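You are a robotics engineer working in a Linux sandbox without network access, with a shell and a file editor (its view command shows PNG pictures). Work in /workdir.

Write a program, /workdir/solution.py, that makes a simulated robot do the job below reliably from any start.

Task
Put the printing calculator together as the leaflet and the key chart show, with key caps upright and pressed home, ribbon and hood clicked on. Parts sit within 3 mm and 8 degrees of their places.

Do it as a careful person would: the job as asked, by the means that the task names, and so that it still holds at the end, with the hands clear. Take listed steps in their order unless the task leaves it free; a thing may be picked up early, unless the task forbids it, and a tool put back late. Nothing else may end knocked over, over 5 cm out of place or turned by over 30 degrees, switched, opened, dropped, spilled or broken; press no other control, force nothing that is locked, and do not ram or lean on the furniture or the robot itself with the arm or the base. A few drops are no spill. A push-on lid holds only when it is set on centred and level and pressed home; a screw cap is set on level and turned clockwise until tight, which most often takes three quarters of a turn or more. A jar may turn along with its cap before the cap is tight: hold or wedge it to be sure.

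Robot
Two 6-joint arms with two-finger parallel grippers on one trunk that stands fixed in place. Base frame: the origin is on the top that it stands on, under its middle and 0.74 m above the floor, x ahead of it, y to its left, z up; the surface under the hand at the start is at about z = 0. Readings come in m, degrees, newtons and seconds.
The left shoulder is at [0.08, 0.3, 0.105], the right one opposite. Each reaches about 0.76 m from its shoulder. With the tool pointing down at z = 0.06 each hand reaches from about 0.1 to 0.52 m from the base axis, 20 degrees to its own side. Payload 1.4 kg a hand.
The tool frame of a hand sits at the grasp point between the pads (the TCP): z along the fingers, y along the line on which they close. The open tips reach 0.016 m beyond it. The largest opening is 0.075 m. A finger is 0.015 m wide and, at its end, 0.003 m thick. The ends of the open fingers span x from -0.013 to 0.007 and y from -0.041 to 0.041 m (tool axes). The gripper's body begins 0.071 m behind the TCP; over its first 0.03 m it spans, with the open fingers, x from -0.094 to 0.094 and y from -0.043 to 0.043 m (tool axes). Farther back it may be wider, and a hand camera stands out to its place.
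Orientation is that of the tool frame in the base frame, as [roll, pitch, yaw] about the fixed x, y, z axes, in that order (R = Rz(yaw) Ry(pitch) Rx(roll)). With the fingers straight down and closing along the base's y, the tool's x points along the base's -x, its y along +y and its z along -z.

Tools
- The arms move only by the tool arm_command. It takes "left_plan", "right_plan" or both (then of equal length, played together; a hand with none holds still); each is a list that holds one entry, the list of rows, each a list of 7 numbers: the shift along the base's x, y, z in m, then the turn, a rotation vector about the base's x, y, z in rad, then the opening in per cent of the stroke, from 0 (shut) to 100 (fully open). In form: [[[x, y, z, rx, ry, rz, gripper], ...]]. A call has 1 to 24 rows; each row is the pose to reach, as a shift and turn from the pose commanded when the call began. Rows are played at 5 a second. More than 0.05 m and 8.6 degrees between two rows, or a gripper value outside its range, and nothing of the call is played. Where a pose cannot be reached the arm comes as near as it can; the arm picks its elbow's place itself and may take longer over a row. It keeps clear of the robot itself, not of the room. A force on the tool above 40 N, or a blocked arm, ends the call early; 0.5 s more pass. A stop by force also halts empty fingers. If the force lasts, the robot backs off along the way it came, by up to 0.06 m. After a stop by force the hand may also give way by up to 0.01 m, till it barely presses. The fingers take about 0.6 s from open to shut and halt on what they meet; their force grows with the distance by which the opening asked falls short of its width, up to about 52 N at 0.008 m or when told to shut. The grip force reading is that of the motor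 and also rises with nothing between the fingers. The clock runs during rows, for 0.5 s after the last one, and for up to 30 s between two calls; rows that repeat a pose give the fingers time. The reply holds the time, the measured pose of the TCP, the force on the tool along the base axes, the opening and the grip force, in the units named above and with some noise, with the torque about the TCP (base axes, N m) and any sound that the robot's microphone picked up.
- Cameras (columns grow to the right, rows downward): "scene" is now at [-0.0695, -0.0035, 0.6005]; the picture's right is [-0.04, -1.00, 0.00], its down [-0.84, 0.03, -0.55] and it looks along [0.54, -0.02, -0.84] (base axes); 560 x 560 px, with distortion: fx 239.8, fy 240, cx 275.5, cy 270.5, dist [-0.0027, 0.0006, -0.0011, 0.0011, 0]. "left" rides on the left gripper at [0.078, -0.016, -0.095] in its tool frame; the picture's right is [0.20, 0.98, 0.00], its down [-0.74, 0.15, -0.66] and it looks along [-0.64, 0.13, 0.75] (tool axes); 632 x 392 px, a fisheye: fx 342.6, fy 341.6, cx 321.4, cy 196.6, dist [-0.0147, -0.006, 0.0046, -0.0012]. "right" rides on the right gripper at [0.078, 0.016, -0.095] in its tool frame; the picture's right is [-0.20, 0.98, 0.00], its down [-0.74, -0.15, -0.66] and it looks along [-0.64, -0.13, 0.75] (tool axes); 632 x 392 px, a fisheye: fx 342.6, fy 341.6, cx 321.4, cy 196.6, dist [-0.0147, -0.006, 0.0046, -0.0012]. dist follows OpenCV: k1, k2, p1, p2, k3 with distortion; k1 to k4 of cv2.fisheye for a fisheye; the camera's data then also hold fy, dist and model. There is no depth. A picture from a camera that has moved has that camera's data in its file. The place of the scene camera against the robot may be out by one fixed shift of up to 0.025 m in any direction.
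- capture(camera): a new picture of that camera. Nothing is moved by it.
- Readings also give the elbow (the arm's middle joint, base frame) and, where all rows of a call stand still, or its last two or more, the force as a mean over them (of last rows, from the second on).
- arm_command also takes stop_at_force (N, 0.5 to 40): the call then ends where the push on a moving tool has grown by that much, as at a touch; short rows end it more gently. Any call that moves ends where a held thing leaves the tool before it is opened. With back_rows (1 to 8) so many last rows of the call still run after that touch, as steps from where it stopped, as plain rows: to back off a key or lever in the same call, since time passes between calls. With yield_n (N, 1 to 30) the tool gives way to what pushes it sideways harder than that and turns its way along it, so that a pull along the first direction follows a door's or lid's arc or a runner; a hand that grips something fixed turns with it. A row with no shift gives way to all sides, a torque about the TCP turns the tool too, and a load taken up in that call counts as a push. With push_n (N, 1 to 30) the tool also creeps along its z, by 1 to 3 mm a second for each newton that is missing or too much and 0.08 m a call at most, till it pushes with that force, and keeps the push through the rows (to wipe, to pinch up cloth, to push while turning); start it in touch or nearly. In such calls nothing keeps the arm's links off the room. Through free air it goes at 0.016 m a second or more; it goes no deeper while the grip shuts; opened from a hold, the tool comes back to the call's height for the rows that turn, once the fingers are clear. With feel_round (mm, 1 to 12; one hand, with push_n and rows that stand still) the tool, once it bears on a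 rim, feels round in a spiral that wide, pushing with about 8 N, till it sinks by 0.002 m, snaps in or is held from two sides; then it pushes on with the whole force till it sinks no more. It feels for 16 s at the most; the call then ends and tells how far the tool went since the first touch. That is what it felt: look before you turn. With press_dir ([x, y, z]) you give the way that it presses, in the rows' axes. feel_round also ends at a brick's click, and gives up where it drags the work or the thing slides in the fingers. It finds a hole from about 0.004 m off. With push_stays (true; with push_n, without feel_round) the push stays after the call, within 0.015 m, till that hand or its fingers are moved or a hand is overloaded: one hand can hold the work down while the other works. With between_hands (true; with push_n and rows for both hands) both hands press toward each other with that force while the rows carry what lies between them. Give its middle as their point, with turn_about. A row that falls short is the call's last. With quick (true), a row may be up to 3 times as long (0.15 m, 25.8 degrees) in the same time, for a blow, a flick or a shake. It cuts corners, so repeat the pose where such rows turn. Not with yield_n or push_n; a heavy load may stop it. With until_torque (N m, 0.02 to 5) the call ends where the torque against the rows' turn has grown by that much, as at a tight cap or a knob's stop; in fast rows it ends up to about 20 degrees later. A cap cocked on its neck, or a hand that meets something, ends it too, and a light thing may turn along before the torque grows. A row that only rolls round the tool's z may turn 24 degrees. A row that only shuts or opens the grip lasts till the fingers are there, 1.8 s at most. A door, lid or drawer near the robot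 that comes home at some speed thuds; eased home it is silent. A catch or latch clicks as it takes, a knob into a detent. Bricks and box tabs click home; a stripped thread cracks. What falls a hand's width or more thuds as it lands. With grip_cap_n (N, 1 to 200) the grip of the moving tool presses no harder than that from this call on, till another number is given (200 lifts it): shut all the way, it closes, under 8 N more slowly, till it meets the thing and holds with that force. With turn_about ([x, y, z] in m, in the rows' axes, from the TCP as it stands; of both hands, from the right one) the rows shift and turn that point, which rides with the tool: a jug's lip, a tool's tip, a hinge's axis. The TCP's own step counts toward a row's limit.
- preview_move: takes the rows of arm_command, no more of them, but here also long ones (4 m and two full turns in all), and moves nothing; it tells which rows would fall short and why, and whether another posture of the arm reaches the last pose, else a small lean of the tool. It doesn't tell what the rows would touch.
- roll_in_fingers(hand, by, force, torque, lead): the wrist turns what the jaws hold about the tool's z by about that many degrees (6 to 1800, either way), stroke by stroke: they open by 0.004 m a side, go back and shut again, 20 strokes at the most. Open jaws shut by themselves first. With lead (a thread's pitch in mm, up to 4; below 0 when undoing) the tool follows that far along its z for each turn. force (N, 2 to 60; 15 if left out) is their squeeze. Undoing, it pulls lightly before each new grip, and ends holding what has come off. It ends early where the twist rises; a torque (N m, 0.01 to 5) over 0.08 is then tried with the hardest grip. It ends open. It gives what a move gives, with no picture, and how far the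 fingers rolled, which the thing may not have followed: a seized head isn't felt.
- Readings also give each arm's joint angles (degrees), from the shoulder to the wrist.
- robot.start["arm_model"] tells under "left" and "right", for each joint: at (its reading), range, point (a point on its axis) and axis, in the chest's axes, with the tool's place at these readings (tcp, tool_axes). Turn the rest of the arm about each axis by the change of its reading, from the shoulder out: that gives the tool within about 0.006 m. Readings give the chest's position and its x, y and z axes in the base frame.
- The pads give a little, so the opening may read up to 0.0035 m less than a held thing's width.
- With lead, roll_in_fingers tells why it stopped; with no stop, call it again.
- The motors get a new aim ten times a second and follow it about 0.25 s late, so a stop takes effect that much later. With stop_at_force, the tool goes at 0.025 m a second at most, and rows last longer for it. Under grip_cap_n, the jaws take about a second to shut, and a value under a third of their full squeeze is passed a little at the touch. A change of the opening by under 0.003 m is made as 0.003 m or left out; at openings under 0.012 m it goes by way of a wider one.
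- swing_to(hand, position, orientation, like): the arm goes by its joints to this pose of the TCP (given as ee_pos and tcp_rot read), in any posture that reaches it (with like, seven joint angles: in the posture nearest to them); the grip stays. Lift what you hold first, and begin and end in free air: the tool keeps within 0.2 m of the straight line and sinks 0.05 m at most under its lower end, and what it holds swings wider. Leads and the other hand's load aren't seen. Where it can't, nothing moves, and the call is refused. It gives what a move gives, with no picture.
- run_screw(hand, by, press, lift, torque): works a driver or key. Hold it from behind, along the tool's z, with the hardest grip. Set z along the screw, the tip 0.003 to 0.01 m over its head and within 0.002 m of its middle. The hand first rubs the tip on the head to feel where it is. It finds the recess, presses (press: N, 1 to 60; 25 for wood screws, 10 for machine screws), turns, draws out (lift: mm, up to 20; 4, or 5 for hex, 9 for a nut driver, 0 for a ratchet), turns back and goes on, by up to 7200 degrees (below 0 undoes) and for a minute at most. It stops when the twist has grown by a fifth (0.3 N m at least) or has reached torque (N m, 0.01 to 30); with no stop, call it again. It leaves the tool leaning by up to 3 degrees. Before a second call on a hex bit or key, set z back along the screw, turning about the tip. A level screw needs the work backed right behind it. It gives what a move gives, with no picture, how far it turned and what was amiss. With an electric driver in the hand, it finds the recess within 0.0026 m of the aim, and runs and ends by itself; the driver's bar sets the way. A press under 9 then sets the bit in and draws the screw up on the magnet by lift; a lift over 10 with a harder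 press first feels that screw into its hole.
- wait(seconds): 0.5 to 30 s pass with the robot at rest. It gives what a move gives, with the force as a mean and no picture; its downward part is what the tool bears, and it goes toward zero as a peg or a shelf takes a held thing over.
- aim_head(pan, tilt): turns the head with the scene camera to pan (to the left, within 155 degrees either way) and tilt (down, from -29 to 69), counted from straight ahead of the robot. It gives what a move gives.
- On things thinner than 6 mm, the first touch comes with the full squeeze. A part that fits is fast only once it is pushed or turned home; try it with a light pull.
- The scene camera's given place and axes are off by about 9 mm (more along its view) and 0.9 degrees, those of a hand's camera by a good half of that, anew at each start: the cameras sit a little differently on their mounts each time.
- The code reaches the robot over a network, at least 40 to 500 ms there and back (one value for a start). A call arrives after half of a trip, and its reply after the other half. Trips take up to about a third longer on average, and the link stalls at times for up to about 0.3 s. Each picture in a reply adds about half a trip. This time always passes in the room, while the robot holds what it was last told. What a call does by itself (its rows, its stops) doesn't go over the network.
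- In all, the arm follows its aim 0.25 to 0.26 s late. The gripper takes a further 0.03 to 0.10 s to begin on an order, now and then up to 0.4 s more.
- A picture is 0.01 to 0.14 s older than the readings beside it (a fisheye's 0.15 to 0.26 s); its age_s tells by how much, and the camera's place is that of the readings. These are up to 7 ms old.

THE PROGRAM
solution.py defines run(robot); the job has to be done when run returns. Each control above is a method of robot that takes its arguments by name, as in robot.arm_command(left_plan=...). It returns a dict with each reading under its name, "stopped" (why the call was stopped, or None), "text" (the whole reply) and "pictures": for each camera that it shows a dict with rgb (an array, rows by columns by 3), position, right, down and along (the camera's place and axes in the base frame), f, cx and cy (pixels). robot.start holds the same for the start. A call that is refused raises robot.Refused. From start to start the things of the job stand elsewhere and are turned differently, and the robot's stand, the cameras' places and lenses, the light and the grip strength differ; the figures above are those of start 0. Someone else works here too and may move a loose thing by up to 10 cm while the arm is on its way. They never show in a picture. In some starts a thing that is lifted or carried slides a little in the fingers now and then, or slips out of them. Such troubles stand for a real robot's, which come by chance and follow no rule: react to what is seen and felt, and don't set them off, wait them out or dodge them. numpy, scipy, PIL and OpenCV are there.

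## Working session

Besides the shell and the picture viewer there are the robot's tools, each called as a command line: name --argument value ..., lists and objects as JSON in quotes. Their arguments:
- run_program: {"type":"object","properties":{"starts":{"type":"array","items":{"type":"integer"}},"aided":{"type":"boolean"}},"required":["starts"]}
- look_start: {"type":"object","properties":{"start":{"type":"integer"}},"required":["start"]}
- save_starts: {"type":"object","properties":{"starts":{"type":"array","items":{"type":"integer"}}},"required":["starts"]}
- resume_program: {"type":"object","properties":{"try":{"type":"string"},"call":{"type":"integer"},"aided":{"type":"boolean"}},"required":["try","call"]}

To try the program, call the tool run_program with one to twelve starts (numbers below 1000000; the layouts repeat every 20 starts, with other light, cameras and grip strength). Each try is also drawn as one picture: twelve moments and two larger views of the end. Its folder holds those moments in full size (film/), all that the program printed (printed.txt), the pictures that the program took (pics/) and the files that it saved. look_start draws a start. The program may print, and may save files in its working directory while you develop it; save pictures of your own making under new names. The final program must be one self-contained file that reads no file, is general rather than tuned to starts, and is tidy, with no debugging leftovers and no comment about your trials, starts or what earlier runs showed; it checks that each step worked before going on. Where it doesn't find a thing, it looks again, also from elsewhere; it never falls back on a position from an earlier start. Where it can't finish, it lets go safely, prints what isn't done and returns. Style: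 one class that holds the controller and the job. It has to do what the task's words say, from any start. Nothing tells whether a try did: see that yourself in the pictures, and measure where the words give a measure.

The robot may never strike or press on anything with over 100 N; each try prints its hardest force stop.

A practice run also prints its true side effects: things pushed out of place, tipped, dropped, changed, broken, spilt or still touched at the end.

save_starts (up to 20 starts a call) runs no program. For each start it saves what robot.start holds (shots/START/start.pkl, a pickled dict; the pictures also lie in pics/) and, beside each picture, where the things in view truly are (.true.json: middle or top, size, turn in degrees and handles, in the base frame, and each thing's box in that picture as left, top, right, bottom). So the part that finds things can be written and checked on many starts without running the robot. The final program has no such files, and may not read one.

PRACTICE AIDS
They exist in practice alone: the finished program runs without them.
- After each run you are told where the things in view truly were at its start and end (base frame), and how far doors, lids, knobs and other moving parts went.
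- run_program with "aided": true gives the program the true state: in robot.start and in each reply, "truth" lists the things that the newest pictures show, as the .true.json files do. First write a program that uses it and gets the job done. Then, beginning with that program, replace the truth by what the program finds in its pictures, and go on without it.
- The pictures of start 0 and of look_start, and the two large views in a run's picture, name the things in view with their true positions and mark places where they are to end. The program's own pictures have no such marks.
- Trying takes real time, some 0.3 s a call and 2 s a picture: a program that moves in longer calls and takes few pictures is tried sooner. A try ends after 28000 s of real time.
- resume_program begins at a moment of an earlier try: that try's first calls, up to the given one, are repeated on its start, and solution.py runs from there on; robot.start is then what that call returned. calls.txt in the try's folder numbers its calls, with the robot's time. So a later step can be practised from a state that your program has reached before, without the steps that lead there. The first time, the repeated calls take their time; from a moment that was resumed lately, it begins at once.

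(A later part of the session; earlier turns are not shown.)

```bash
cd /workdir && ls && ls src tools scratch | head -120 && wc -l src/* && cat src/a_geometry.py
```

```text
__pycache__
pics
runs
scratch
shots
solution.py
src
start0
tools
scratch:
C0.pkl
C2.pkl
CP1.pkl
CP2.pkl
CP3.pkl
CP4.pkl
FP.pkl
FP2.pkl
ab.py
all0.png
all1.png
ba0.py
base.py
c1.py
c2.py
c3.py
c4.py
c5.py
c6.py
d1.py
d2.pkl
d2.py
d3.py
dev.py
e1.py
e2.py
e3.py
e4.py
e5.py
e6.py
e7.py
f0.py
f1.py
f2.py
f3.py
f4.py
f5.py
f6.py
f7.py
f8.py
g1.py
glyphs.pkl
k1.py
k2.py
k3.py
k4.py
k5.py
k6.py
m0.py
m1.png
m1.py
m2.png
o.png
r1.py
rect.py
s0.png
s1.py
sol009.py
src014
v0.png
v1.png
v1.py
v2.png
v3.png
v4.png
z.png
z1.png
zf.py

src:
a_geometry.py
b_vision.py
c_shapes.py
d_spot.py
e_job.py

tools:
core.py
ed.py
geo.py
kin.py
lg.py
mk.sh
models.py
mont.py
nt.sh
pv.py
st.py
sv.py
xlib.py
zoom.py
  157 src/a_geometry.py
  194 src/b_vision.py
  163 src/c_shapes.py
  145 src/d_spot.py
  454 src/e_job.py
 1113 total
"""Puts the printing calculator together: ribbon, hood, paper roll, then the key caps row by row.

Lengths are in mm and poses are 4x4 matrices. Places are given in the calculator's frame: the
origin lies on the table under its body, x points to its back, y to its left and z up.
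"""
from types import SimpleNamespace as Record

import cv2
import numpy as np
from scipy.spatial import ConvexHull
from scipy.spatial.transform import Rotation

# ---------------------------------------------------------------- poses

UP = np.array([0.0, 0.0, 1.0])
norm = np.linalg.norm


def unit(v):
    return v / (norm(v, axis=-1, keepdims=True) + 1e-12)


def pose(rotation=None, position=(0, 0, 0)):
    T = np.eye(4)
    if rotation is not None:
        T[:3, :3] = rotation
    T[:3, 3] = position
    return T


def inv(T):
    return pose(T[:3, :3].T, -T[:3, :3].T @ T[:3, 3])


def apply(T, points):
    return np.asarray(points, float) @ T[:3, :3].T + T[:3, 3]


def rotation_of(vector):
    return cv2.Rodrigues(np.array(vector, float))[0]


def vector_of(T):
    return Rotation.from_matrix(T[:3, :3]).as_rotvec()


def turned(x=0.0, y=0.0, z=0.0):
    """The pose that turns by so many degrees about the fixed x, y and z axes."""
    return pose(Rotation.from_euler('xyz', [x, y, z], degrees=True).as_matrix())


def shifted(x=0.0, y=0.0, z=0.0):
    return pose(None, (x, y, z))


def downward(yaw=0.0, lean=0.0):
    """A tool that points down, with its camera on the near side and its fingers leaning away from it."""
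    return turned(y=180 - lean, z=yaw)


def twist(step):
    return pose(rotation_of(step[3:]), step[:3])


def twists(steps):
    T = np.tile(np.eye(4), (len(steps), 1, 1))
    T[:, :3, :3], T[:, :3, 3] = Rotation.from_rotvec(steps[:, 3:]).as_matrix(), steps[:, :3]
    return T


def untwist(T):
    return np.r_[T[:3, 3], vector_of(T)]


def stepped(T, step):
    """T shifted, and turned about its own origin, along the axes of the frame that it is given in."""
    return pose(rotation_of(step[3:]) @ T[:3, :3], T[:3, 3] + step[:3])


def step_between(start, end):
    return np.r_[end[:3, 3] - start[:3, 3], vector_of(end @ inv(start))]


def gap_between(start, end):
    """Distance in mm and angle in degrees."""
    step = step_between(start, end)
    return norm(step[:3]), np.degrees(norm(step[3:]))


def heading(T):
    return np.degrees(np.arctan2(T[1, 0], T[0, 0]))


def grid(*axes):
    return np.stack(np.meshgrid(*axes, indexing='ij'), -1).reshape(-1, len(axes)).astype(float)


def spread(half, step):
    return np.arange(-half, half + step / 2, step)


def around(T, x=(0,), y=(0,), z=(0,), yaw=(0,)):
    """T with every combination of these shifts and turns, along its own axes."""
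    return T @ twists(grid(x, y, z, [0], [0], np.radians(yaw)))


# ---------------------------------------------------------------- arm kinematics

JOINTS = [0, 1, 3, 4, 5, 6]


def chain_of(model, chest):
    return Record(zero=np.radians(model['at'])[JOINTS],
                  limits=np.radians(model['range'])[JOINTS],
                  points=(np.array(model['point'])[JOINTS] + chest) * 1000,
                  axes=unit(np.array(model['axis'], float)[JOINTS]),
                  tool=pose(Rotation.from_matrix(np.transpose(model['tool_axes'])).as_matrix(),
                            (np.array(model['tcp']) + chest) * 1000))


def forward(chain, joints):
    """The tool's pose in the base frame, and its Jacobian."""
    T, axes, points = np.eye(4), [], []
    for axis, point, angle in zip(chain.axes, chain.points, joints - chain.zero):
        axes.append(T[:3, :3] @ axis)
        points.append(apply(T, point))
        R = rotation_of(axis * angle)
        T = T @ pose(R, point - R @ point)
    T = T @ chain.tool
    return T, np.vstack([np.cross(axes, T[:3, 3] - points).T, np.transpose(axes)])


def solve_joints(chain, goal, guess=None):
    """Joint angles for a pose, and the degrees left to the nearest limit (below 0: out of reach)."""
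    joints, weight = np.array(chain.zero if guess is None else guess), np.repeat([1.0, 200.0], 3)
    for _ in range(25):
        T, J = forward(chain, joints)
        error, J = step_between(T, goal) * weight, J * weight[:, None]
        if norm(error) < 0.05:
            room = np.minimum(joints - chain.limits[:, 0], chain.limits[:, 1] - joints)
            return joints, np.degrees(room.min())
        change = J.T @ np.linalg.solve(J @ J.T + 10 * np.eye(6), error)
        joints += change * min(1, 0.5 / np.abs(change).max())
    return joints, -90.0


def error_basis(chain, joints):
    """How joint offsets, the arm's footing, the hand's seating and sag move the tool off its reading."""
    T, J = forward(chain, joints)
    footing = np.eye(6)
    footing[:3, 3:] = np.cross(np.eye(3), T[:3, 3] - chain.points[0]).T
    return np.hstack([J, footing, np.kron(np.eye(2), T[:3, :3]), J[:, 1:4] * J[2, 1:4] / 1000])


ERROR_SPREAD = np.r_[[0.035] * 6, 25, 25, 4, 0.01, 0.01, 0.04, [2] * 3, [0.01] * 3, [0.06] * 3]
```

```bash
cd /workdir && cat src/e_job.py
```

```text
# ---------------------------------------------------------------- the job

TRAVEL_HEIGHT = 130.0
OVERVIEWS = [(x, 240) for x in (-100, 30)]
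MORE_VIEWS = [(x, y) for y in (160, 360) for x in (-40, -170, 40)]
DOWN = np.array([0.0, 0.0, -1.0, 0.0, 0.0, 0.0])


class Setback(Exception):
    """A step did not work."""


class CalculatorAssembly:
    """Finds the calculator and its loose parts with the cameras and fits the parts one by one."""

    def __init__(self, robot):
        self.robot, self.readings = robot, robot.start
        self.calculator, self.parts = calculator_model(), parts_in_order()
        self.world, self.room, self.sightings, self.oriented = np.eye(4), None, [], False
        self.arms = [Record(hand=hand, side=side, grip=WIDEST, held=None, parked=False, eye=None,
                            chain=chain_of(robot.start['arm_model'][hand], np.array(robot.start['chest position'])),
                            error=np.zeros(len(ERROR_SPREAD)), doubt=np.diag(ERROR_SPREAD ** 2))
                     for hand, side in (('left', 1), ('right', -1))]

    # ------------------------------------------------------------ readings

    def opening(self, arm):
        return self.readings[arm.hand + '_opening'] * 1000

    def joints(self, arm):
        return np.radians(self.readings[arm.hand + '_joint angles'])[JOINTS]

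    def reading(self, arm):
        """The tool's pose in the base frame, as the motors tell it."""
        position = np.array(self.readings[arm.hand + '_ee_pos']) * 1000
        return shifted(*position) @ turned(*self.readings[arm.hand + '_tcp_rot'])

    def tool(self, arm):
        """Where the tool is believed to be."""
        return inv(self.world) @ stepped(self.reading(arm), error_basis(arm.chain, self.joints(arm)) @ arm.error)

    def aim_for(self, arm, goal):
        """The reading at which the tool will be at the goal, with the joint angles and the room that they leave."""
        joints, _ = solve_joints(arm.chain, self.world @ goal)
        aim = stepped(self.world @ goal, -error_basis(arm.chain, joints) @ arm.error)
        return Record(pose=aim, **dict(zip(('joints', 'room'), solve_joints(arm.chain, aim, joints))))

    # ------------------------------------------------------------ motion

    def command(self, arm, steps, **options):
        """Plays steps from the pose last commanded, and attends to what is heard and felt meanwhile."""
        rows = [[*map(float, step[:3] / 1000), *map(float, step[3:]), arm.grip / WIDEST * 100] for step in steps]
        self.readings = self.robot.arm_command(**{arm.hand + '_plan': [rows]}, **options)
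        arm.parked, hold, text = False, arm.held, self.readings['text']
        if hold and self.opening(arm) < hold.width - 5:
            arm.held = None
            raise Setback(f'{hold.part.name} is not between the fingers')
        if hold and 'snap' in text:
            hold.clicked = text.rfind('snap') > text.rfind('pop')
        if self.readings['stopped'] or 'out of reach' in text:
            raise Setback(self.readings['stopped'] or f'the {arm.hand} hand fell short')

    def set_grip(self, arm, opening, squeeze=200):
        arm.grip = min(opening, WIDEST)
        self.command(arm, [np.zeros(6)] * 4, grip_cap_n=squeeze)

    def move(self, arm, *goals, pace=35.0):
        """Takes the tool along straight lines through the goals."""
        path, joints = [self.reading(arm)], self.joints(arm)
        for aim in [self.aim_for(arm, goal) for goal in goals]:
            stops = [aim.pose]
            if gap_between(path[-1], aim.pose)[1] > 45:
                halfway = forward(arm.chain, (joints + aim.joints) / 2)[0]
                stops.insert(0, pose(halfway[:3, :3], (path[-1][:3, 3] + aim.pose[:3, 3]) / 2))
            for stop in stops:
                distance, angle = gap_between(path[-1], stop)
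                count = int(max(distance / pace, angle / 7.5)) + 1
                path += [stepped(path[-1], step_between(path[-1], stop) * (k + 1) / count) for k in range(count)]
            joints = aim.joints
        for first in range(0, len(path) - 1, 23):
            steps = [step_between(path[first], T) for T in path[first + 1:first + 24]]
            self.command(arm, steps + steps[-1:])

    def within_reach(self, arm, goal):
        """The goal, leaning outward as far as the wrist needs to get there; or None."""
        outward = goal[:3, 3] - apply(inv(self.world), arm.chain.points[0])
        for lean in np.radians(np.arange(0, 45, 4)):
            leaning = stepped(goal, np.r_[0, 0, 0, lean * unit(np.cross(outward, UP))])
            if self.aim_for(arm, leaning).room > 5:
                return leaning
        return None

    def travel(self, arm, goal):
        """Goes up, across above everything on the table, and down to the goal."""
        tops = [shifted(z=max(0, TRAVEL_HEIGHT - T[2, 3])) @ T for T in (self.tool(arm), goal)]
        self.move(arm, *[T for T in (self.within_reach(arm, top) for top in tops) if T is not None], goal)

    def rise(self, arm, height):
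        self.move(arm, shifted(z=height) @ self.tool(arm), pace=12)

    def creep(self, arm, step, lift):
        """A small exact step: it ends by way of a lift, where a fading wiggle takes the stiction out of the joints."""
        wiggle = forward(arm.chain, self.joints(arm))[1] @ np.radians([1.2, 0, 0, 0, 1.5, 1.5])
        top = step - lift * DOWN
        steps = [-0.7 * max(top[2], 0) * DOWN]
        steps += [top + wiggle * share for share in (1, 1, -0.8, -0.8, 0.6, 0.6, -0.4, -0.4, 0.25, 0.25, -0.12)]
        self.command(arm, steps + [step - lift * share * DOWN for share in np.linspace(0.9, 0, 11) ** 1.3] + [step])

    def park(self, arm):
        if not arm.parked:
            self.travel(arm, inv(self.world) @ shifted(260, 420 * arm.side, 150) @ downward(lean=10))
            arm.parked = True

    def make_way_for(self, arm):
        for other in self.arms:
            if other is not arm:
                self.park(other)

    # ------------------------------------------------------------ seeing

    def picture(self, camera):
        return view_of(self.robot.capture(camera=camera)['pictures'][camera])

    def look(self, arm):
        """A picture from the hand, with the calculator's frame and the fingers placed in the camera."""
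        view = self.picture(arm.hand)
        view.frame = arm.eye @ inv(self.tool(arm))
        view.hiding = [(hand_model(self.opening(arm)), arm.eye)]
        return view

    def fitted_parts(self, frame):
        return [(part.model, frame @ part.seat) for part in self.parts if part.fitted]

    def find_calculator(self):
        """Places the calculator's frame roughly, from the scene camera."""
        for arm in self.arms:
            self.park(arm)
        for tilt in (57, 50, 64):
            self.robot.aim_head(pan=0, tilt=tilt)
            view = self.picture('scene')
            ahead = inv(view.read) @ shifted(350)
            starts = [T for yaw in spread(30, 6) for T in search(view, self.calculator, ahead @ turned(z=yaw), around(
                ahead, spread(150, 6), spread(240, 6), yaw=[yaw]), count=2, blur=1.5)]
            found = best_of(fit(view, self.calculator, T, self.fitted_parts(T), (40, 40, 15, 0.004, 0.004, 0.1), (5, 3))
                            for T in starts)
            if found.share > 0.55:
                T = view.read @ found.pose
                self.move_frame(inv(self.world) @ T)
                self.room = np.eye(4) if self.room is None else self.room
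                return
        raise Setback('the calculator is not to be seen')

    def move_frame(self, T):
        """Lets the calculator's frame follow the calculator, which is found at T."""
        T = shifted(*T[:2, 3]) @ turned(z=heading(T))
        self.world, self.room = self.world @ T, None if self.room is None else inv(T) @ self.room
        for sighting in self.sightings:
            sighting.pose = inv(T) @ sighting.pose

    def calibrate_eye(self, arm):
        """Finds how the hand's camera sits on its mount, from the fingers in its picture."""
        nominal = inv(camera_mount(arm.side))
        shifts = twists(grid(spread(21, 1.5), spread(21, 1.5), spread(20, 4), [0], [0], [0])) @ nominal
        view, opening = view_of(self.robot.start['pictures'][arm.hand]), self.robot.start[arm.hand + '_opening'] * 1000
        for height in (150, 120, 90, None):
            hand = hand_model(opening)
            found = best_of(fit(view, hand, T, slack=(6, 6, 6, 0.01, 0.01, 0.01), prior=nominal, reaches=(8, 4, 3))
                            for T in search(view, hand, nominal, shifts, blur=3))
            if found.share > 0.6:
                arm.eye = found.pose
                return
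            if height:
                self.travel(arm, shifted(-60, 240 * arm.side, height) @ downward(lean=20))
                view, opening = self.picture(arm.hand), self.opening(arm)
        raise Setback(f'the {arm.hand} camera does not show the fingers')

    def register(self, view, doubt=8):
        """Lines the view's frame up with the calculator in the picture, and tells whether that worked."""
        hiding, wide = view.hiding + self.fitted_parts(view.frame), doubt > 10
        shifts = spread(doubt, 3 if wide else 2)
        guesses = around(view.frame, shifts, shifts, *((spread(12, 6), spread(2, 2)) if wide else ()))
        found = best_of(fit(view, self.calculator, T, hiding, reaches=(8, 5, 3))
                        for T in search(view, self.calculator, view.frame, guesses, hiding, 6 if wide else 2, 2.5))
        if found.share < (0.55 if wide else 0.35) or found.count < 80:
            return False
        view.frame = found.pose
        return True

    def learn(self, arm, view):
        """Learns the arm's errors from a registered view; a jump means that the calculator has moved."""
        tool = inv(view.frame) @ arm.eye
        distance, angle = gap_between(self.tool(arm), tool)
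        if self.oriented and (distance > 7 or angle > 2.5):
            self.move_frame(self.tool(arm) @ inv(tool))
        H = error_basis(arm.chain, self.joints(arm))
        surprise = step_between(self.reading(arm), self.world @ tool) - H @ arm.error
        gain = arm.doubt @ H.T @ np.linalg.inv(H @ arm.doubt @ H.T + np.diag(np.repeat([0.8, 0.003], 3) ** 2))
        arm.error, arm.doubt = arm.error + gain @ surprise, arm.doubt - gain @ H @ arm.doubt

    def calibrate_arm(self, arm):
        """Looks at the calculator from several sides to learn where the hand truly is."""
        seen = 0
        arm.error, arm.doubt = np.zeros(len(ERROR_SPREAD)), np.diag(ERROR_SPREAD ** 2)
        for x, y, yaw in ((-80, 70, 0), (-40, 0, 0), (-50, 40, -80), (-110, 30, -20), (-60, 110, -50), (-100, 0, 0)):
            goal = self.within_reach(arm, shifted(x, y * arm.side, TRAVEL_HEIGHT) @ downward(yaw * arm.side))
            if goal is not None and seen < 3:
                self.travel(arm, goal)
                view = self.look(arm)
                if self.register(view, 10 if seen else 54):
                    self.learn(arm, view)
                    seen += 1
        if seen < 2:
            raise Setback(f'the {arm.hand} hand does not see the calculator')

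    def orient(self):
        """Finds the calculator, tunes both arms to it and looks over the trays."""
        self.sightings = []
        self.find_calculator()
        for arm in self.arms:
            self.make_way_for(arm)
            if arm.eye is None:
                self.calibrate_eye(arm)
            self.set_grip(arm, WIDEST)
            self.calibrate_arm(arm)
            for x, y in OVERVIEWS:
                self.survey(x, y * arm.side)
        self.oriented = True

    # ------------------------------------------------------------ finding the parts

    def scan(self, arm, expected=()):
        """Notes the loose parts that the hand sees, and returns these sightings."""
        view = self.look(arm)
        view.room = view.frame @ self.room
        view.hiding += [(self.calculator, view.frame), *self.fitted_parts(view.frame)]
        fresh = sightings_in(view, [part for part in self.parts if not part.fitted], expected)
        self.sightings = distinct(fresh + self.sightings)
        return fresh

    def survey(self, x, y):
        """Scans the table from above a place, with the fingers shut and out of the way."""
        arm = self.arms[0 if (self.world @ shifted(x, y))[1, 3] > 0 else 1]
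        goal = self.within_reach(arm, shifted(x, y, TRAVEL_HEIGHT) @ downward())
        if goal is not None and x < apply(self.room, [BOARD_FOOT, y, 0])[0] - 60:
            self.make_way_for(arm)
            arm.grip = 0
            self.travel(arm, goal)
            self.scan(arm)

    def likeliest(self, part):
        """The sighting that may best be the part, if any may."""
        def odds(s):
            return s.trust - 4 * (s.best - s.matches[part.name][0])
        return max((s for s in self.sightings if part.name in s.matches and odds(s) > 0.2), key=odds, default=None)

    def upright(self, part, sighting):
        """The part's pose in a sighting; of the turns that look alike, the one next to its turn on the calculator."""
        yaw = heading(sighting.pose) + sighting.matches[part.name][1]
        return shifted(*sighting.pose[:3, 3]) @ turned(z=(yaw + 45) % part.symmetry - 45)

    # ------------------------------------------------------------ picking up

    def plan_grasp(self, part, source):
        """The arm and the grasp that suit best both where the part lies and its seat; or None."""
        scene = [(room_model(), self.room), (self.calculator, np.eye(4)), *self.fitted_parts(np.eye(4))]
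        scene += [(s.shape.model, s.pose) for s in self.sightings if s.best > 0.7]
        stations = [source, shifted(z=30 + part.half[2]) @ source, part.seat, shifted(z=part.hover + 12) @ part.seat]
        plans = []
        for grasp, width, awkward, info in grasps_on(part):
            free = min(clearance(apply(T @ grasp, hand_points(min(width + spare, WIDEST))), scene)
                       for T, spare in ((source, 24), (part.seat, 9)))
            for arm in self.arms:
                room = min(self.aim_for(arm, T @ grasp).room for T in stations)
                merit = min(room, 10) + 3 * min(free, 2.5) - awkward + 2 * (arm.side * source[1, 3] > 0)
                if room > 2 and free > -1:
                    plans.append(Record(part=part, arm=arm, grasp=grasp, width=width, merit=merit, info=(*info,room,free)))
        return max(plans, key=lambda plan: plan.merit, default=None)

    def approach(self, part):
        """Brings an open hand above the part and makes sure, from close by, that it is the right one."""
        places = [(x, side * y) for side in (1, -1) for x, y in OVERVIEWS + MORE_VIEWS]
        for _ in range(6):
            while places and not self.likeliest(part):
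                self.survey(*places.pop(0))
            sighting = self.likeliest(part)
            if sighting is None:
                break
            source = self.upright(part, sighting)
            places.sort(key=lambda place: norm(source[:2, 3] - place - [30, 0]))
            self.sightings = [s for s in self.sightings if s is not sighting]
            hold = self.plan_grasp(part, source)
            if hold is None:
                continue
            self.make_way_for(hold.arm)
            hold.arm.grip = min(hold.width + 24, WIDEST)
            self.travel(hold.arm, shifted(z=30 + part.half[2]) @ source @ hold.grasp)
            for seen in self.scan(hold.arm, [sighting]):
                if part.name in seen.matches and seen.matches[part.name][0] == seen.best > 0.62:
                    hold.source = self.upright(part, seen)
                    distance, angle = gap_between(source, hold.source)
                    if distance < 15 and angle < 12:
                        self.sightings = [s for s in self.sightings if gap_between(s.pose, seen.pose)[0] > 12]
                        return hold
        raise Setback(f'{part.name} is not to be found within reach')

    def pick_up(self, part):
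        """Lowers the open fingers round the part, centres them by sight, grips and lifts."""
        hold = self.approach(part)
        arm, source = hold.arm, hold.source
        self.move(arm, shifted(z=2 * part.half[2] + 4) @ source @ hold.grasp, pace=12)
        for tolerance in (1, 1.3, 1.6, 2):
            self.move(arm, source @ hold.grasp, pace=8)
            view = self.look(arm)
            guess = view.frame @ hold.source
            found = locate(view, part, guess, poses_near(guess, 7), (1.5, 1.5, 1.5, 0.01, 0.01, 0.2))
            if found.share < 0.4 or found.match < 0.4:
                raise Setback(f'{part.name} does not lie between the fingers')
            source = inv(view.frame) @ found.pose
            miss = untwist(inv(self.tool(arm)) @ source @ hold.grasp)
            if (np.abs(miss) < tolerance * np.array([2.2, 4, 1.8, 1, 1, 0.08])).all():
                break
        else:
            raise Setback(f'the fingers do not get round {part.name}')
        hold.source, hold.clicked = source, False
        hold.in_hand = twist(miss * [1, 0, 1, 0, 1, 0]) @ inv(hold.grasp)
        self.set_grip(arm, 0, part.squeeze)
        arm.held = hold
        if abs(self.opening(arm) - hold.width + 1) > 3:
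            raise Setback(f'{part.name} is askew between the fingers')
        self.rise(arm, 30)
        return arm

    def put_back(self, arm):
        hold = arm.held
        self.travel(arm, shifted(z=25) @ hold.source @ inv(hold.in_hand))
        self.move(arm, shifted(z=-3) @ hold.source @ inv(hold.in_hand), pace=5)
        self.let_go(arm)
        self.scan(arm, [Record(pose=hold.source, shape=hold.part)])

    # ------------------------------------------------------------ putting on

    def held_pose(self, arm, view):
        """The held part's pose in the camera. A picture tells its bearing well, but hardly its distance."""
        hold = arm.held
        expected = arm.eye @ hold.in_hand
        sight = unit(expected[:3, 3]) @ expected[:3, :3]
        slack = np.diag(np.repeat([4, 0.03], 3) ** 2)
        slack[:3, :3] -= (4 ** 2 - 0.3 ** 2) * np.outer(sight, sight)
        guesses = arm.eye @ twists(grid(spread(9, 1), [0], [0], [0], np.radians(spread(10, 10)), [0])) @ hold.in_hand
        found = locate(view, hold.part, expected, guesses, slack)
        if found.share + found.match < 0.8:
            raise Setback(f'{hold.part.name} is not to be seen between the fingers')
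        return found.pose

    def watch(self, arm):
        """A registered view, with the poses of the tool and of the held part against the calculator."""
        view = self.look(arm)
        held = self.held_pose(arm, view)
        view.hiding.append((arm.held.part.model, held))
        if not (self.register(view) or self.register(view, 30)):
            self.oriented = False
            raise Setback('the calculator is not where it was')
        view.hiding.pop()
        view.tool, view.part = inv(view.frame) @ arm.eye, inv(view.frame) @ held
        return view

    def feel_depth(self, arm, view):
        """The part stands on its mount's rim: that known height tells how far from the camera it really is."""
        hold = arm.held
        sight = unit((view.part - inv(view.frame))[:3, 3])
        farther = np.clip((hold.part.seat[2, 3] + hold.part.entry - view.part[2, 3]) / sight[2], -4, 4)
        hold.in_hand = inv(view.tool) @ shifted(*farther * sight) @ view.part
        view.part = inv(view.frame) @ self.held_pose(arm, view)

    def set_on(self, arm, part):
        """Lines the part up over its mount and lowers it gently; where it lands on the mount's rim, it tries again."""
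        hold = arm.held

        def step_to(height):
            return step_between(view.tool, shifted(z=height) @ part.seat @ inv(view.part) @ view.tool)

        def offset():
            return (view.part - part.seat)[:3, 3]

        self.travel(arm, shifted(z=part.hover + 12) @ part.seat @ inv(hold.in_hand))
        view, level = self.watch(arm), None
        self.learn(arm, view)
        for attempt in range(14):
            miss = norm(offset()[:2])
            lowering = level is not None or attempt > 0 and miss < 2
            target = (part.gate or -5) if lowering else part.hover
            step = step_to(target) * np.where(DOWN, 1, 1 if miss > 3 else 0.8)
            if level is not None:
                step[2] = target - level
            self.creep(arm, step, self.lift_for(part, target, attempt))
            view, level = self.watch(arm), target if lowering else None
            if lowering and part.gate and offset()[2] < part.gate + 4:
                self.command(arm, [step_to(-5) * share for share in np.linspace(0.1, 1, 12)] + [step_to(-5)])
                view, level = self.watch(arm), -5
            if hold.clicked or lowering and offset()[2] < 0.6 * part.entry:
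                if self.press_home(arm, part):
                    return
            elif lowering and not part.gate:
                self.feel_depth(arm, view)
        raise Setback(f'{part.name} does not go onto its mount')

    def lift_for(self, part, target, attempt):
        return part.hover + 10 - target

    def press_home(self, arm, part):
        """Presses till the part clicks, and eases off again; the soft arm turns travel into force."""
        for travel in (part.press, 1.6 * part.press) if part.press else ():
            self.command(arm, [DOWN * travel * share for share in (0.2, 0.4, 0.6, 0.8, 1, 1, 1, 1, 1, 0.6, 0.3, 0, 0)])
            if arm.held.clicked:
                break
        return arm.held.clicked or not part.press

    def let_go(self, arm):
        self.command(arm, [-4 * DOWN] * 3)
        hold, arm.held = arm.held, None
        self.set_grip(arm, hold.width + 9)
        self.rise(arm, 35)

    def sits_right(self, arm, part):
        view = self.look(arm)
        if self.register(view):
            self.learn(arm, view)
        seat = view.frame @ part.seat
        found = locate(view, part, seat, poses_near(seat, 4), (3, 3, 1, 0.03, 0.03, 0.1))
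        distance, angle = gap_between(seat, found.pose)
        return found.share + found.match > 0.9 and distance < 3 and angle < 8

    def install(self, part):
        for _ in range(3):
            try:
                if not self.oriented:
                    self.orient()
                arm = self.pick_up(part)
                self.set_on(arm, part)
                self.let_go(arm)
                part.fitted = self.sits_right(arm, part) or True
                return
            except Setback as setback:
                print('setback:', setback)
                for arm in self.arms:
                    if arm.held:
                        self.put_back(arm)
        raise Setback(f'{part.name} could not be fitted')

    def assemble(self):
        for part in self.parts:
            self.install(part)
        for arm in self.arms:
            self.park(arm)
```

```bash
cd /workdir && cat src/b_vision.py src/c_shapes.py
```

```text
# ---------------------------------------------------------------- cameras

GAMMA = 1.8


def view_of(picture):
    axes = np.transpose([picture['right'], picture['down'], picture['along']])
    rgb = picture['rgb'].astype(np.float32)
    return Record(rgb=cv2.GaussianBlur(rgb, (0, 0), 0.6),
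                  light=cv2.GaussianBlur(255 * (rgb / 255) ** GAMMA, (0, 0), 0.6),
                  focal=np.array([picture['f'], picture.get('fy', picture['f'])]),
                  centre=np.array([picture['cx'], picture['cy']]),
                  dist=np.array(picture.get('dist', [0.0] * 4)),
                  fisheye=picture.get('model') == 'fisheye',
                  read=pose(Rotation.from_matrix(axes).as_matrix(), np.array(picture['position']) * 1000))


def distortion(view, t):
    k, t2 = view.dist, t * t
    return 1 + t2 * (k[0] + t2 * (k[1] + (t2 * (k[2] + t2 * k[3]) if view.fisheye else 0)))


def project(view, points):
    r = np.hypot(points[..., 0], points[..., 1]) + 1e-9
    t = np.arctan2(r, points[..., 2]) if view.fisheye else r / np.maximum(points[..., 2], 1e-3)
    return points[..., :2] * (t * distortion(view, t) / r)[..., None] * view.focal + view.centre


def rays(view, pixels):
    m = (pixels - view.centre) / view.focal
    t = d = norm(m, axis=-1) + 1e-9
    for _ in range(4):
        t = d / distortion(view, t)
    t = t if view.fisheye else np.arctan(t)
    return np.concatenate([m * (np.sin(t) / d)[..., None], np.cos(t)[..., None]], -1)


def inside(view, pixels, margin=4):
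    return ((pixels > margin) & (pixels < np.array(view.rgb.shape[1::-1]) - 1 - margin)).all(-1)


def sample(image, pixels, kind=cv2.INTER_LINEAR):
    pixels = pixels.astype(np.float32)
    return cv2.remap(image, pixels[..., 0], pixels[..., 1], kind, borderMode=cv2.BORDER_REPLICATE)


def camera_mount(s):
    """Where a hand's camera is meant to sit in the tool frame; s is 1 on the left and -1 on the right."""
    axes = np.transpose([[0.2029 * s, 0.9792, 0], [-0.7384, 0.153 * s, -0.6568], [-0.6431, 0.1333 * s, 0.7541]])
    return pose(Rotation.from_matrix(axes).as_matrix(), (78, -16.2 * s, -95.2))


# ---------------------------------------------------------------- edge models

def solid(corners, colour, shade=0.5, spacing=3.0):
    """A convex body with points along its edges; shade is the brightness of its sides against its top."""
    corners = np.array(corners, float)
    hull = ConvexHull(corners)
    planes, face = np.unique(np.round(hull.equations, 4) + 0.0, axis=0, return_inverse=True)
    points, along = [], []
    for i, (triangle, neighbours) in enumerate(zip(hull.simplices, hull.neighbors)):
        for k in range(3):
            if spacing and neighbours[k] > i and face[neighbours[k]] != face[i]:
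                a, b = corners[np.delete(triangle, k)]
                count = round(norm(b - a) / spacing)
                points += [a + (b - a) * (j + 1) / (count + 1) for j in range(count)]
                along += [unit(b - a)] * count
    centre = corners.mean(0)
    return Record(corners=corners, planes=planes, centre=centre, radius=norm(corners - centre, axis=1).max(),
                  tones=np.outer(shade + (1 - shade) * np.clip(planes[:, 2], 0, 1), colour),
                  points=np.reshape(points, (-1, 3)), along=np.reshape(along, (-1, 3)))


def model_of(solids, backdrop=None, shadowed=False):
    """Bodies that move as one; the top of a shadowed model may look darker than its sides."""
    return Record(solids=solids, backdrop=backdrop, shadowed=shadowed,
                  points=np.vstack([s.points for s in solids]), along=np.vstack([s.along for s in solids]))


def cast(scene, directions):
    """Depth, tone and index of what the rays meet first; a scene lists (model, pose in the camera)."""
    count = len(directions)
    depth, tone, which = np.full(count, np.inf), np.full((count, 3), np.nan), np.full(count, -1)
    for index, (model, T) in enumerate(scene):
        eye, local = inv(T)[:3, 3], directions @ T[:3, :3]
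        for body in model.solids:
            c = body.centre - eye
            i = np.flatnonzero(c @ c - (local @ c) ** 2 < body.radius ** 2)
            if not len(i):
                continue
            slope = local[i] @ body.planes[:, :3].T + 1e-12
            t = -(body.planes[:, :3] @ eye + body.planes[:, 3]) / slope
            entries = np.where(slope < 0, t, -np.inf)
            entry = entries.max(1)
            hit = (entry > 0) & (entry < np.where(slope > 0, t, np.inf).min(1)) & (entry < depth[i])
            depth[i[hit]], tone[i[hit]], which[i[hit]] = entry[hit], body.tones[entries.argmax(1)[hit]], index
    return depth, tone, which


def visible_edges(view, model, T, others=()):
    """The edge points that should show plainly: model point, pixel, normal and expected change of colour."""
    scene = [(model, T), *others]
    points = apply(T, model.points)
    i = np.flatnonzero(inside(view, project(view, points)) & (points[:, 2] > 10))
    i = i[cast(scene, unit(points[i]))[0] > norm(points[i], axis=1) - 0.7]
    distance, pixels = norm(points[i], axis=1), project(view, points[i])
    tangent = (project(view, points[i] + 0.1 * model.along[i] @ T[:3, :3].T) - pixels) / 0.1
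    normal = unit(tangent)[:, ::-1] * [1, -1]
    across = pixels[:, None] + normal[:, None] * np.array([[-2.4], [-0.4], [0.4], [2.4]])
    depth, tone, which = cast(scene, rays(view, across).reshape(-1, 3))
    depth, tone, which = depth.reshape(-1, 4), tone.reshape(-1, 4, 3), which.reshape(-1, 4)
    if model.backdrop is not None:
        tone[which < 0] = model.backdrop
    unknown = np.isnan(tone[:, 1:3, 0]).any(1)
    tone = np.nan_to_num(tone, nan=-100)
    change = tone[:, 2] - tone[:, 1]
    size = norm(change, axis=1)
    crease = (which[:, 1:3] == 0).all(1) & (norm(unit(tone[:, 1]) - unit(tone[:, 2]), axis=1) < 0.01)
    alone = norm(tone[:, 0] - tone[:, 1], axis=1) + norm(tone[:, 3] - tone[:, 2], axis=1) < 0.6 * size
    strong = unknown | (size > norm(tone[:, 2] + tone[:, 1], axis=1) / 8)
    sideways = norm(tangent, axis=1) * distance > 0.3 * view.focal[0]
    covered = ((which > 0) & (depth < distance[:, None] - 1)).any(1)
    keep = alone & strong & sideways & ~covered
    return Record(points=model.points[i[keep]], pixels=pixels[keep], normal=normal[keep],
                  change=(unit(change) * ~(unknown | crease & model.shadowed)[:, None])[keep])


def edge_peaks(view, edges, reach):
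    """Offsets and contrasts of the three strongest picture edges across each model edge."""
    offsets = spread(reach + 1.5, 0.5)
    line = edges.pixels[:, None] + edges.normal[:, None] * offsets[:, None]
    side = 1.2 * edges.normal[:, None, ::-1] * [1, -1]
    profile = sum(sample(view.light, line + k * side, cv2.INTER_CUBIC) for k in (-1, 0, 1)) / 3
    slope = profile[:, 4:] - profile[:, :-4]
    level = np.maximum((profile[:, 4:] + profile[:, :-4]).mean(2) / 510, 0.004) ** (1 / GAMMA)
    response = np.where(edges.change.any(1)[:, None], (slope * edges.change[:, None]).sum(2), norm(slope, axis=2))
    contrast = response / (np.sqrt(3) * GAMMA * level ** (GAMMA - 1) * (255 * level + 14))
    a, b, c = response[:, :-2], response[:, 1:-1], response[:, 2:]
    contrast = np.where((b > a) & (b >= c) & (contrast[:, 1:-1] > 0.11), contrast[:, 1:-1], 0)
    at = offsets[3:-3] + np.clip(0.25 * (a - c) / np.minimum(a - 2 * b + c, -1e-6), -0.5, 0.5)
    best = np.argsort(-contrast, axis=1)[:, :3]
    return np.take_along_axis(at, best, 1), np.take_along_axis(contrast, best, 1)


def fit(view, model, T, others=(), slack=(20, 20, 20, 0.1, 0.1, 0.1), reaches=(8, 3), prior=None):
    """Refines a model's pose in the camera; slack is how far it may lie off the prior, in its own axes."""
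    prior = T if prior is None else prior
    stiffness = np.diag(1 / np.square(slack)) if np.ndim(slack) == 1 else np.linalg.inv(slack)
    for reach in reaches:
        edges = visible_edges(view, model, T, others)
        if len(edges.points) < 6:
            return Record(pose=T, share=0.0, count=0, information=stiffness)
        at, contrast = edge_peaks(view, edges, reach)
        rows = np.arange(len(at))
        for scale in np.geomspace(0.7 * reach, 0.7, 7):
            points = apply(T, edges.points)
            pixels = project(view, points)
            pull = np.transpose([((project(view, points + 0.01 * axis) - pixels) * edges.normal).sum(1) / 0.01
                                 for axis in T[:3, :3].T])
            J = np.hstack([pull, np.cross(edges.points, pull)])
            error = at - ((pixels - edges.pixels) * edges.normal).sum(1)[:, None]
            weight = 2 * np.minimum(contrast, 0.5) / (1 + (error / scale) ** 2) ** 2
            best = weight.argmax(1)
            error, weight = error[rows, best], weight[rows, best]
            information = J.T @ (J * weight[:, None])
            T = T @ twist(np.linalg.solve(information + stiffness,
                                          J.T @ (weight * error) - stiffness @ untwist(inv(prior) @ T)))
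    good = (np.abs(error) < 1) & (weight > 0)
    return Record(pose=T, share=good.mean(), count=good.sum(), information=information)


def search(view, model, T, candidates, others=(), count=3, blur=2.0):
    """Of many poses near T, those that bring the model's edges best onto the picture's."""
    edges = visible_edges(view, model, T, others)
    if len(edges.points) < 6:
        return [T]
    few = slice(None, None, len(edges.points) // 200 + 1)
    grey = np.log(cv2.GaussianBlur(view.rgb.mean(2), (0, 0), blur) + 14)
    slope = np.dstack(np.gradient(grey)[::-1])
    pixels = project(view, edges.points[few] @ candidates[:, :3, :3].transpose(0, 2, 1) + candidates[:, None, :3, 3])
    across, sign = (sample(slope, pixels) * edges.normal[few]).sum(2), np.sign(edges.change[few].sum(1))
    score = np.clip(np.where(sign == 0, np.abs(across) / 2, across * sign), -0.1 / blur, 0.2 / blur).mean(1)
    found = []
    for _ in range(count):
        best = score.argmax()
        found.append(candidates[best])
        score[np.abs(pixels[:, ::5] - pixels[best, ::5]).mean((1, 2)) < 2 * blur] = -np.inf
    return found


def best_of(fits):
    return max(fits, key=lambda f: f.share)


# ---------------------------------------------------------------- the things

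TRAY_FLOOR = 4.0
DECK = 50.0
BOARD_FOOT = 134.0
KEY_CHART = (('7', '8', '9', '-'), ('4', '5', '6', '+'), ('1', '2', '3', 'T'), (None, '0', None, None))
KEY_COLUMNS = (52.0, 21.0, -10.0, -50.0)
KEY_ROWS = ((-12.0, 44.0), (-43.0, 38.0), (-74.0, 32.0), (-105.0, 26.0))
KEY_COLOURS = {'-': (205, 45, 45), '+': (45, 95, 205), 'T': (50, 170, 90)}
STEM_PLATE, STEM_TOP = 6.45, 14.0
FINGER_TIP = np.array([0.8, 0.0, 13.1])
WIDEST = 75.0

WHITE, CREAM, BLACK, STEEL = (225, 225, 225), (230, 225, 190), (30, 32, 38), (150, 152, 155)
INKY = (150, 55, 60)
CASE, KEYPAD, FINGER, GROUND = (125, 145, 160), (48, 50, 60), (22, 24, 24), (125, 115, 95)


UNDERLINE = (1.0, -3, -4.7, 3, -4.7)
PRINTS = {
    '0': [(1.3, 0, 4.6, 1.8, 3.7, 2.6, 1.4, 2.6, -1.4, 1.8, -3.7, 0, -4.6, -1.8, -3.7, -2.6, -1.4, -2.6, 1.4,
           -1.8, 3.7, 0, 4.6)],
    '1': [(1.3, -2.4, 3, 0.2, 4.5, 0.2, -4.5), (1.1, -2.6, -4.6, 2.8, -4.6)],
    '2': [(1.3, -2.5, 2.7, -1.7, 4.1, 0, 4.6, 1.8, 4, 2.4, 2.3, 1.5, 0.3, -1.6, -2.4, -2.7, -4.5, 2.7, -4.5)],
    '3': [(1.3, -2.5, 2.8, -1.6, 4.2, 0, 4.6, 1.8, 4, 2.4, 2.4, 1.5, 0.7, -0.6, 0.1, 1.7, -0.5, 2.7, -2.2, 2, -4,
           0, -4.6, -1.8, -4.1, -2.7, -2.6)],
    '4': [(1.2, 1.6, -4.6, 1.6, 4.5, -3, -2.2, 3.1, -2.2)],
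    '5': [(1.3, 2.3, 4.5, -2, 4.5, -2.3, 0.1, 0.3, 1.2, 2.1, 0.3, 2.7, -1.7, 2, -3.8, 0, -4.6, -1.8, -4.1, -2.6, -2.9)],
    '6': [(1.1, 1.9, 3.9, 0.2, 4.9, -1.4, 4, -2.1, 1.2, -1.6, -1.6, 0.1, -2.6, 1.6, -2, 2.2, -0.2, 1.6, 1.5, 0.2, 2.1,
           -2, 0.8), UNDERLINE],
    '7': [(1.3, -2.7, 4.5, 2.7, 4.5, 0.9, 1.3, -0.3, -1.7, -0.7, -4.6)],
    '8': [(1.1, 0, 1.3, -1.9, 2.4, -1.7, 4.2, 0, 4.9, 1.7, 4.2, 1.9, 2.4, 0, 1.3, -2.1, 0.2, -1.9, -1.9, 0, -2.6,
           1.9, -1.9, 2.1, 0.2, 0, 1.3), UNDERLINE],
    '9': [(1.1, -1.9, -1.6, -0.2, -2.6, 1.4, -1.7, 2.1, 1.1, 1.6, 3.9, -0.1, 4.9, -1.6, 4.3, -2.2, 2.5, -1.6, 0.8,
           -0.2, 0.2, 2, 1.5), UNDERLINE],
    '-': [(2.2, -3.7, 0, 3.7, 0)],
    '+': [(2.2, -3.7, 0, 3.7, 0), (2.2, 0, -3.7, 0, 3.7)],
    'T': [(2, -3.8, 4.3, 3.8, 4.3), (2.4, 0, 4, 0, -4.2)],
    'ribbon': [(1.2, -6, 2.5, -6, -2.5), (1.2, -3.5, -2.5, -3.5, 2.5, 0.2, -2.5, 0.2, 2.5), (1.2, 2.8, 2.5, 2.8, -2.5),
               (1.2, 6.2, 2.5, 3.2, 0, 6.4, -2.5)],
    'hood': [(3.7, -30, 0, 30, 0)],
}


def block(xs, ys, zs):
    return [(x, y, z) for x in xs for y in ys for z in zs]


def square(x, y, half, *levels):
    return block((x - half, x + half), (y - half, y + half), levels)


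def calculator_model():
    solids = [solid(block((4.65, 127.8), (-81.45, 81.45), (0, DECK)), CASE),
              solid(block((-123.7, -120.3), (-76.3, 76.3), (0, 19.7)), CASE),
              solid(block((51.15, 58.8), (-29.8, 29.8), (DECK, DECK + 8.8)), (110, 110, 112)),
              solid(square(35, 0, 2.9, DECK, DECK + 6.3), STEEL, spacing=1.5)]
    cheek = ((-123.7, 0), (-123.7, 26.1), (4.65, 48.4), (4.65, 0))
    rail = ((-2.85, 0), (2.85, 0), (-2.85, 5.1), (2.85, 5.1), (-0.5, 7.5), (0.5, 7.5))
    prong = ((10.9, 23.5), (4.7, 23.5), (4.7, 32), (8.4, 38.8), (10.9, 38.8))
    for s in (1, -1):
        fork = (s * 30.7, s * 34.4)
        solids += [solid([(x, s * y, z) for x, z in cheek for y in (76.3, 81.45)], CASE),
                   solid([(x, s * 53.45 + y, DECK + z) for x in (16.8, 61.1) for y, z in rail], BLACK, 0.8),
                   solid(block((96.1, 117.9), fork, (DECK, DECK + 23.5)), STEEL, 0.75)]
        solids += [solid([(107 + t * x, y, DECK + z) for x, z in prong for y in fork], STEEL, 0.75) for t in (1, -1)]
    for (x, z), keys in zip(KEY_ROWS, KEY_CHART):
        solids.append(solid(block((x - 15.5, x + 16.65), (-76.3, 76.3), (0, z)), KEYPAD, 0.3))
        for y, key in zip(KEY_COLUMNS, keys):
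            if key:
                peg = square(x, y, 2.76, z + STEM_PLATE, z + 12.6) + square(x, y, 1.9, z + STEM_TOP)
                solids += [solid(square(x, y, 5.4, z, z + STEM_PLATE), STEEL, 0.2, 2.1), solid(peg, STEEL, 0.6, 2)]
    return model_of(solids)


def finger_rings(opening, side):
    """Cross-sections of a finger in the tool frame, from its tip to its root."""
    rings = ((13.1, -5.4, 7.0, -0.2, 2.75), (-13.6, -28.6, 6.85, 0.65, 7.5),
             (-50.8, -62.8, 6.7, 3.3, 23.1), (-62.0, -62.8, 6.7, 3.3, 23.1))
    return [block((x0, x1), (side * (opening / 2 + y0), side * (opening / 2 + y1)), (z,))
            for z, x0, x1, y0, y1 in rings]


def hand_model(opening):
    solids = [solid(block((-90, 12), (-65, 65), (-100, -62)), FINGER, 1, 0)]
    for side in (1, -1):
        rings = finger_rings(opening, side)
        solids += [solid(a + b, FINGER, 1) for a, b in zip(rings, rings[1:])]
    return model_of(solids, backdrop=(120, 120, 120))


def cylinder(radius, half, sides):
    angles = np.linspace(0, 2 * np.pi, sides, endpoint=False)
    return [(radius * np.cos(a), y, radius * np.sin(a)) for a in angles for y in (-half, half)]


def room_model():
    """What the hand has to stay off: the trays' floor, and the boards that lean behind the calculator."""
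    board = [(x, y, z) for x, z in ((BOARD_FOOT, 0), (BOARD_FOOT + 230, 400), (900, 0)) for y in (-900, 900)]
    floor = block((-900, 900), (-900, 900), (-50, TRAY_FLOOR))
    return model_of([solid(corners, GROUND, spacing=0) for corners in (board, floor)])


def hand_points(opening):
    """Points on the fingers and under the gripper's body, in the tool frame."""
    return np.vstack([hand_model(opening).points, grid(spread(94, 11.75), spread(60, 15), [-71]),
                      grid(spread(48, 12) - 40, spread(60, 15), [-62])])


def clearance(points, scene):
    """How far the points stay from the bodies of a scene, which lists (model, pose)."""
    return min((apply(inv(T), points) @ body.planes[:, :3].T + body.planes[:, 3]).max(1).min()
               for model, T in scene for body in model.solids)


def box(size, colour):
    half = np.array(size) / 2 - 0.2
    return solid(block(*zip(-half, half)), colour, 0.55, min(size) / 8.5)


def spool(y):
    return solid([(x, y + z, 7.3) for x, _, z in cylinder(7.2, 1, 16)[::2]] + [(0, y, 7.4)], KEY_COLOURS['-'], 1, 2)


def part_of(name, size, colour, foot, symmetry, solids=None, **handling):
    """A part's own frame lies at its middle, turned as it is to sit on the calculator.

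    tips: how far above its underside the fingers end; hover: a height over its seat at which it touches nothing;
    entry: the height at which it stands when it misses its mount; gate: a height at which it has passed between
    guides on its way down; press: the arm's travel that clicks it on; squeeze: the grip in N.
    """
    half = np.array(size) / 2
    return Record(name=name, half=half, colour=colour, kind=(size, colour), symmetry=symmetry, marks=PRINTS.get(name),
                  model=model_of(solids or [box(size, colour)], shadowed=True), fitted=False,
                  seat=shifted(*foot) @ shifted(z=half[2]), **{'gate': None, 'squeeze': 200, **handling})


def parts_in_order():
    ribbon = [box((22, 56, 15), KEYPAD), spool(17), spool(-17)]
    roll = [solid(cylinder(24, 28, 36), WHITE, 0.8, 4), solid(cylinder(4, 40, 12), BLACK, 0.8, 2)]
    parts = [part_of('ribbon', (22, 56, 15), INKY, (35, 0, DECK), 360, ribbon,
                     label=(5, 8), tips=6, hover=17, entry=6.3, press=34),
             part_of('hood', (52, 120, 24), CREAM, (39, 0, DECK), 180,
                     label=(8, 42), tips=10, hover=23, entry=7.5, press=34),
             part_of('roll', (48, 56, 48), WHITE, (107, 0, DECK + 3.8), 180, roll,
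                     tips=17, hover=41, entry=10, gate=26, press=0, squeeze=30)]
    for (x, z), keys in zip(KEY_ROWS, KEY_CHART):
        parts += [part_of(key, (17, 50 if key == '0' else 17, 13), KEY_COLOURS.get(key, WHITE), (x, y, z + 7),
                          {'+': 90, '-': 180, '0': 180}.get(key, 360),
                          label=(6.5, 6), tips=3, hover=13, entry=6, press=20)
                  for y, key in zip(KEY_COLUMNS, keys) if key]
    return parts


def grasps_on(part):
    """Ways to take a part: the tool in its frame, the width between the pads, and how awkward each is."""
    rolls = part.name == 'roll'
    for yaw, lean, tilt in grid([90, -90] if rolls else [0, 90, -90, 180], [0, 10, 20, 30], [0, 12, 24] if rolls else [0]):
        height = 5 * np.cos(np.radians(lean)) + 6.2 * np.sin(np.radians(lean)) + part.tips - part.half[2]
        width = 2 * part.half[0 if yaw % 180 else 1]
        if width < WIDEST - 15:
            grasp = turned(y=-tilt) @ shifted(z=height) @ downward(yaw, lean) @ shifted(*(5 * UP - FINGER_TIP))
            yield grasp, width, 0.15 * (lean + tilt) + 0.03 * abs(yaw), (yaw,lean,tilt)
```

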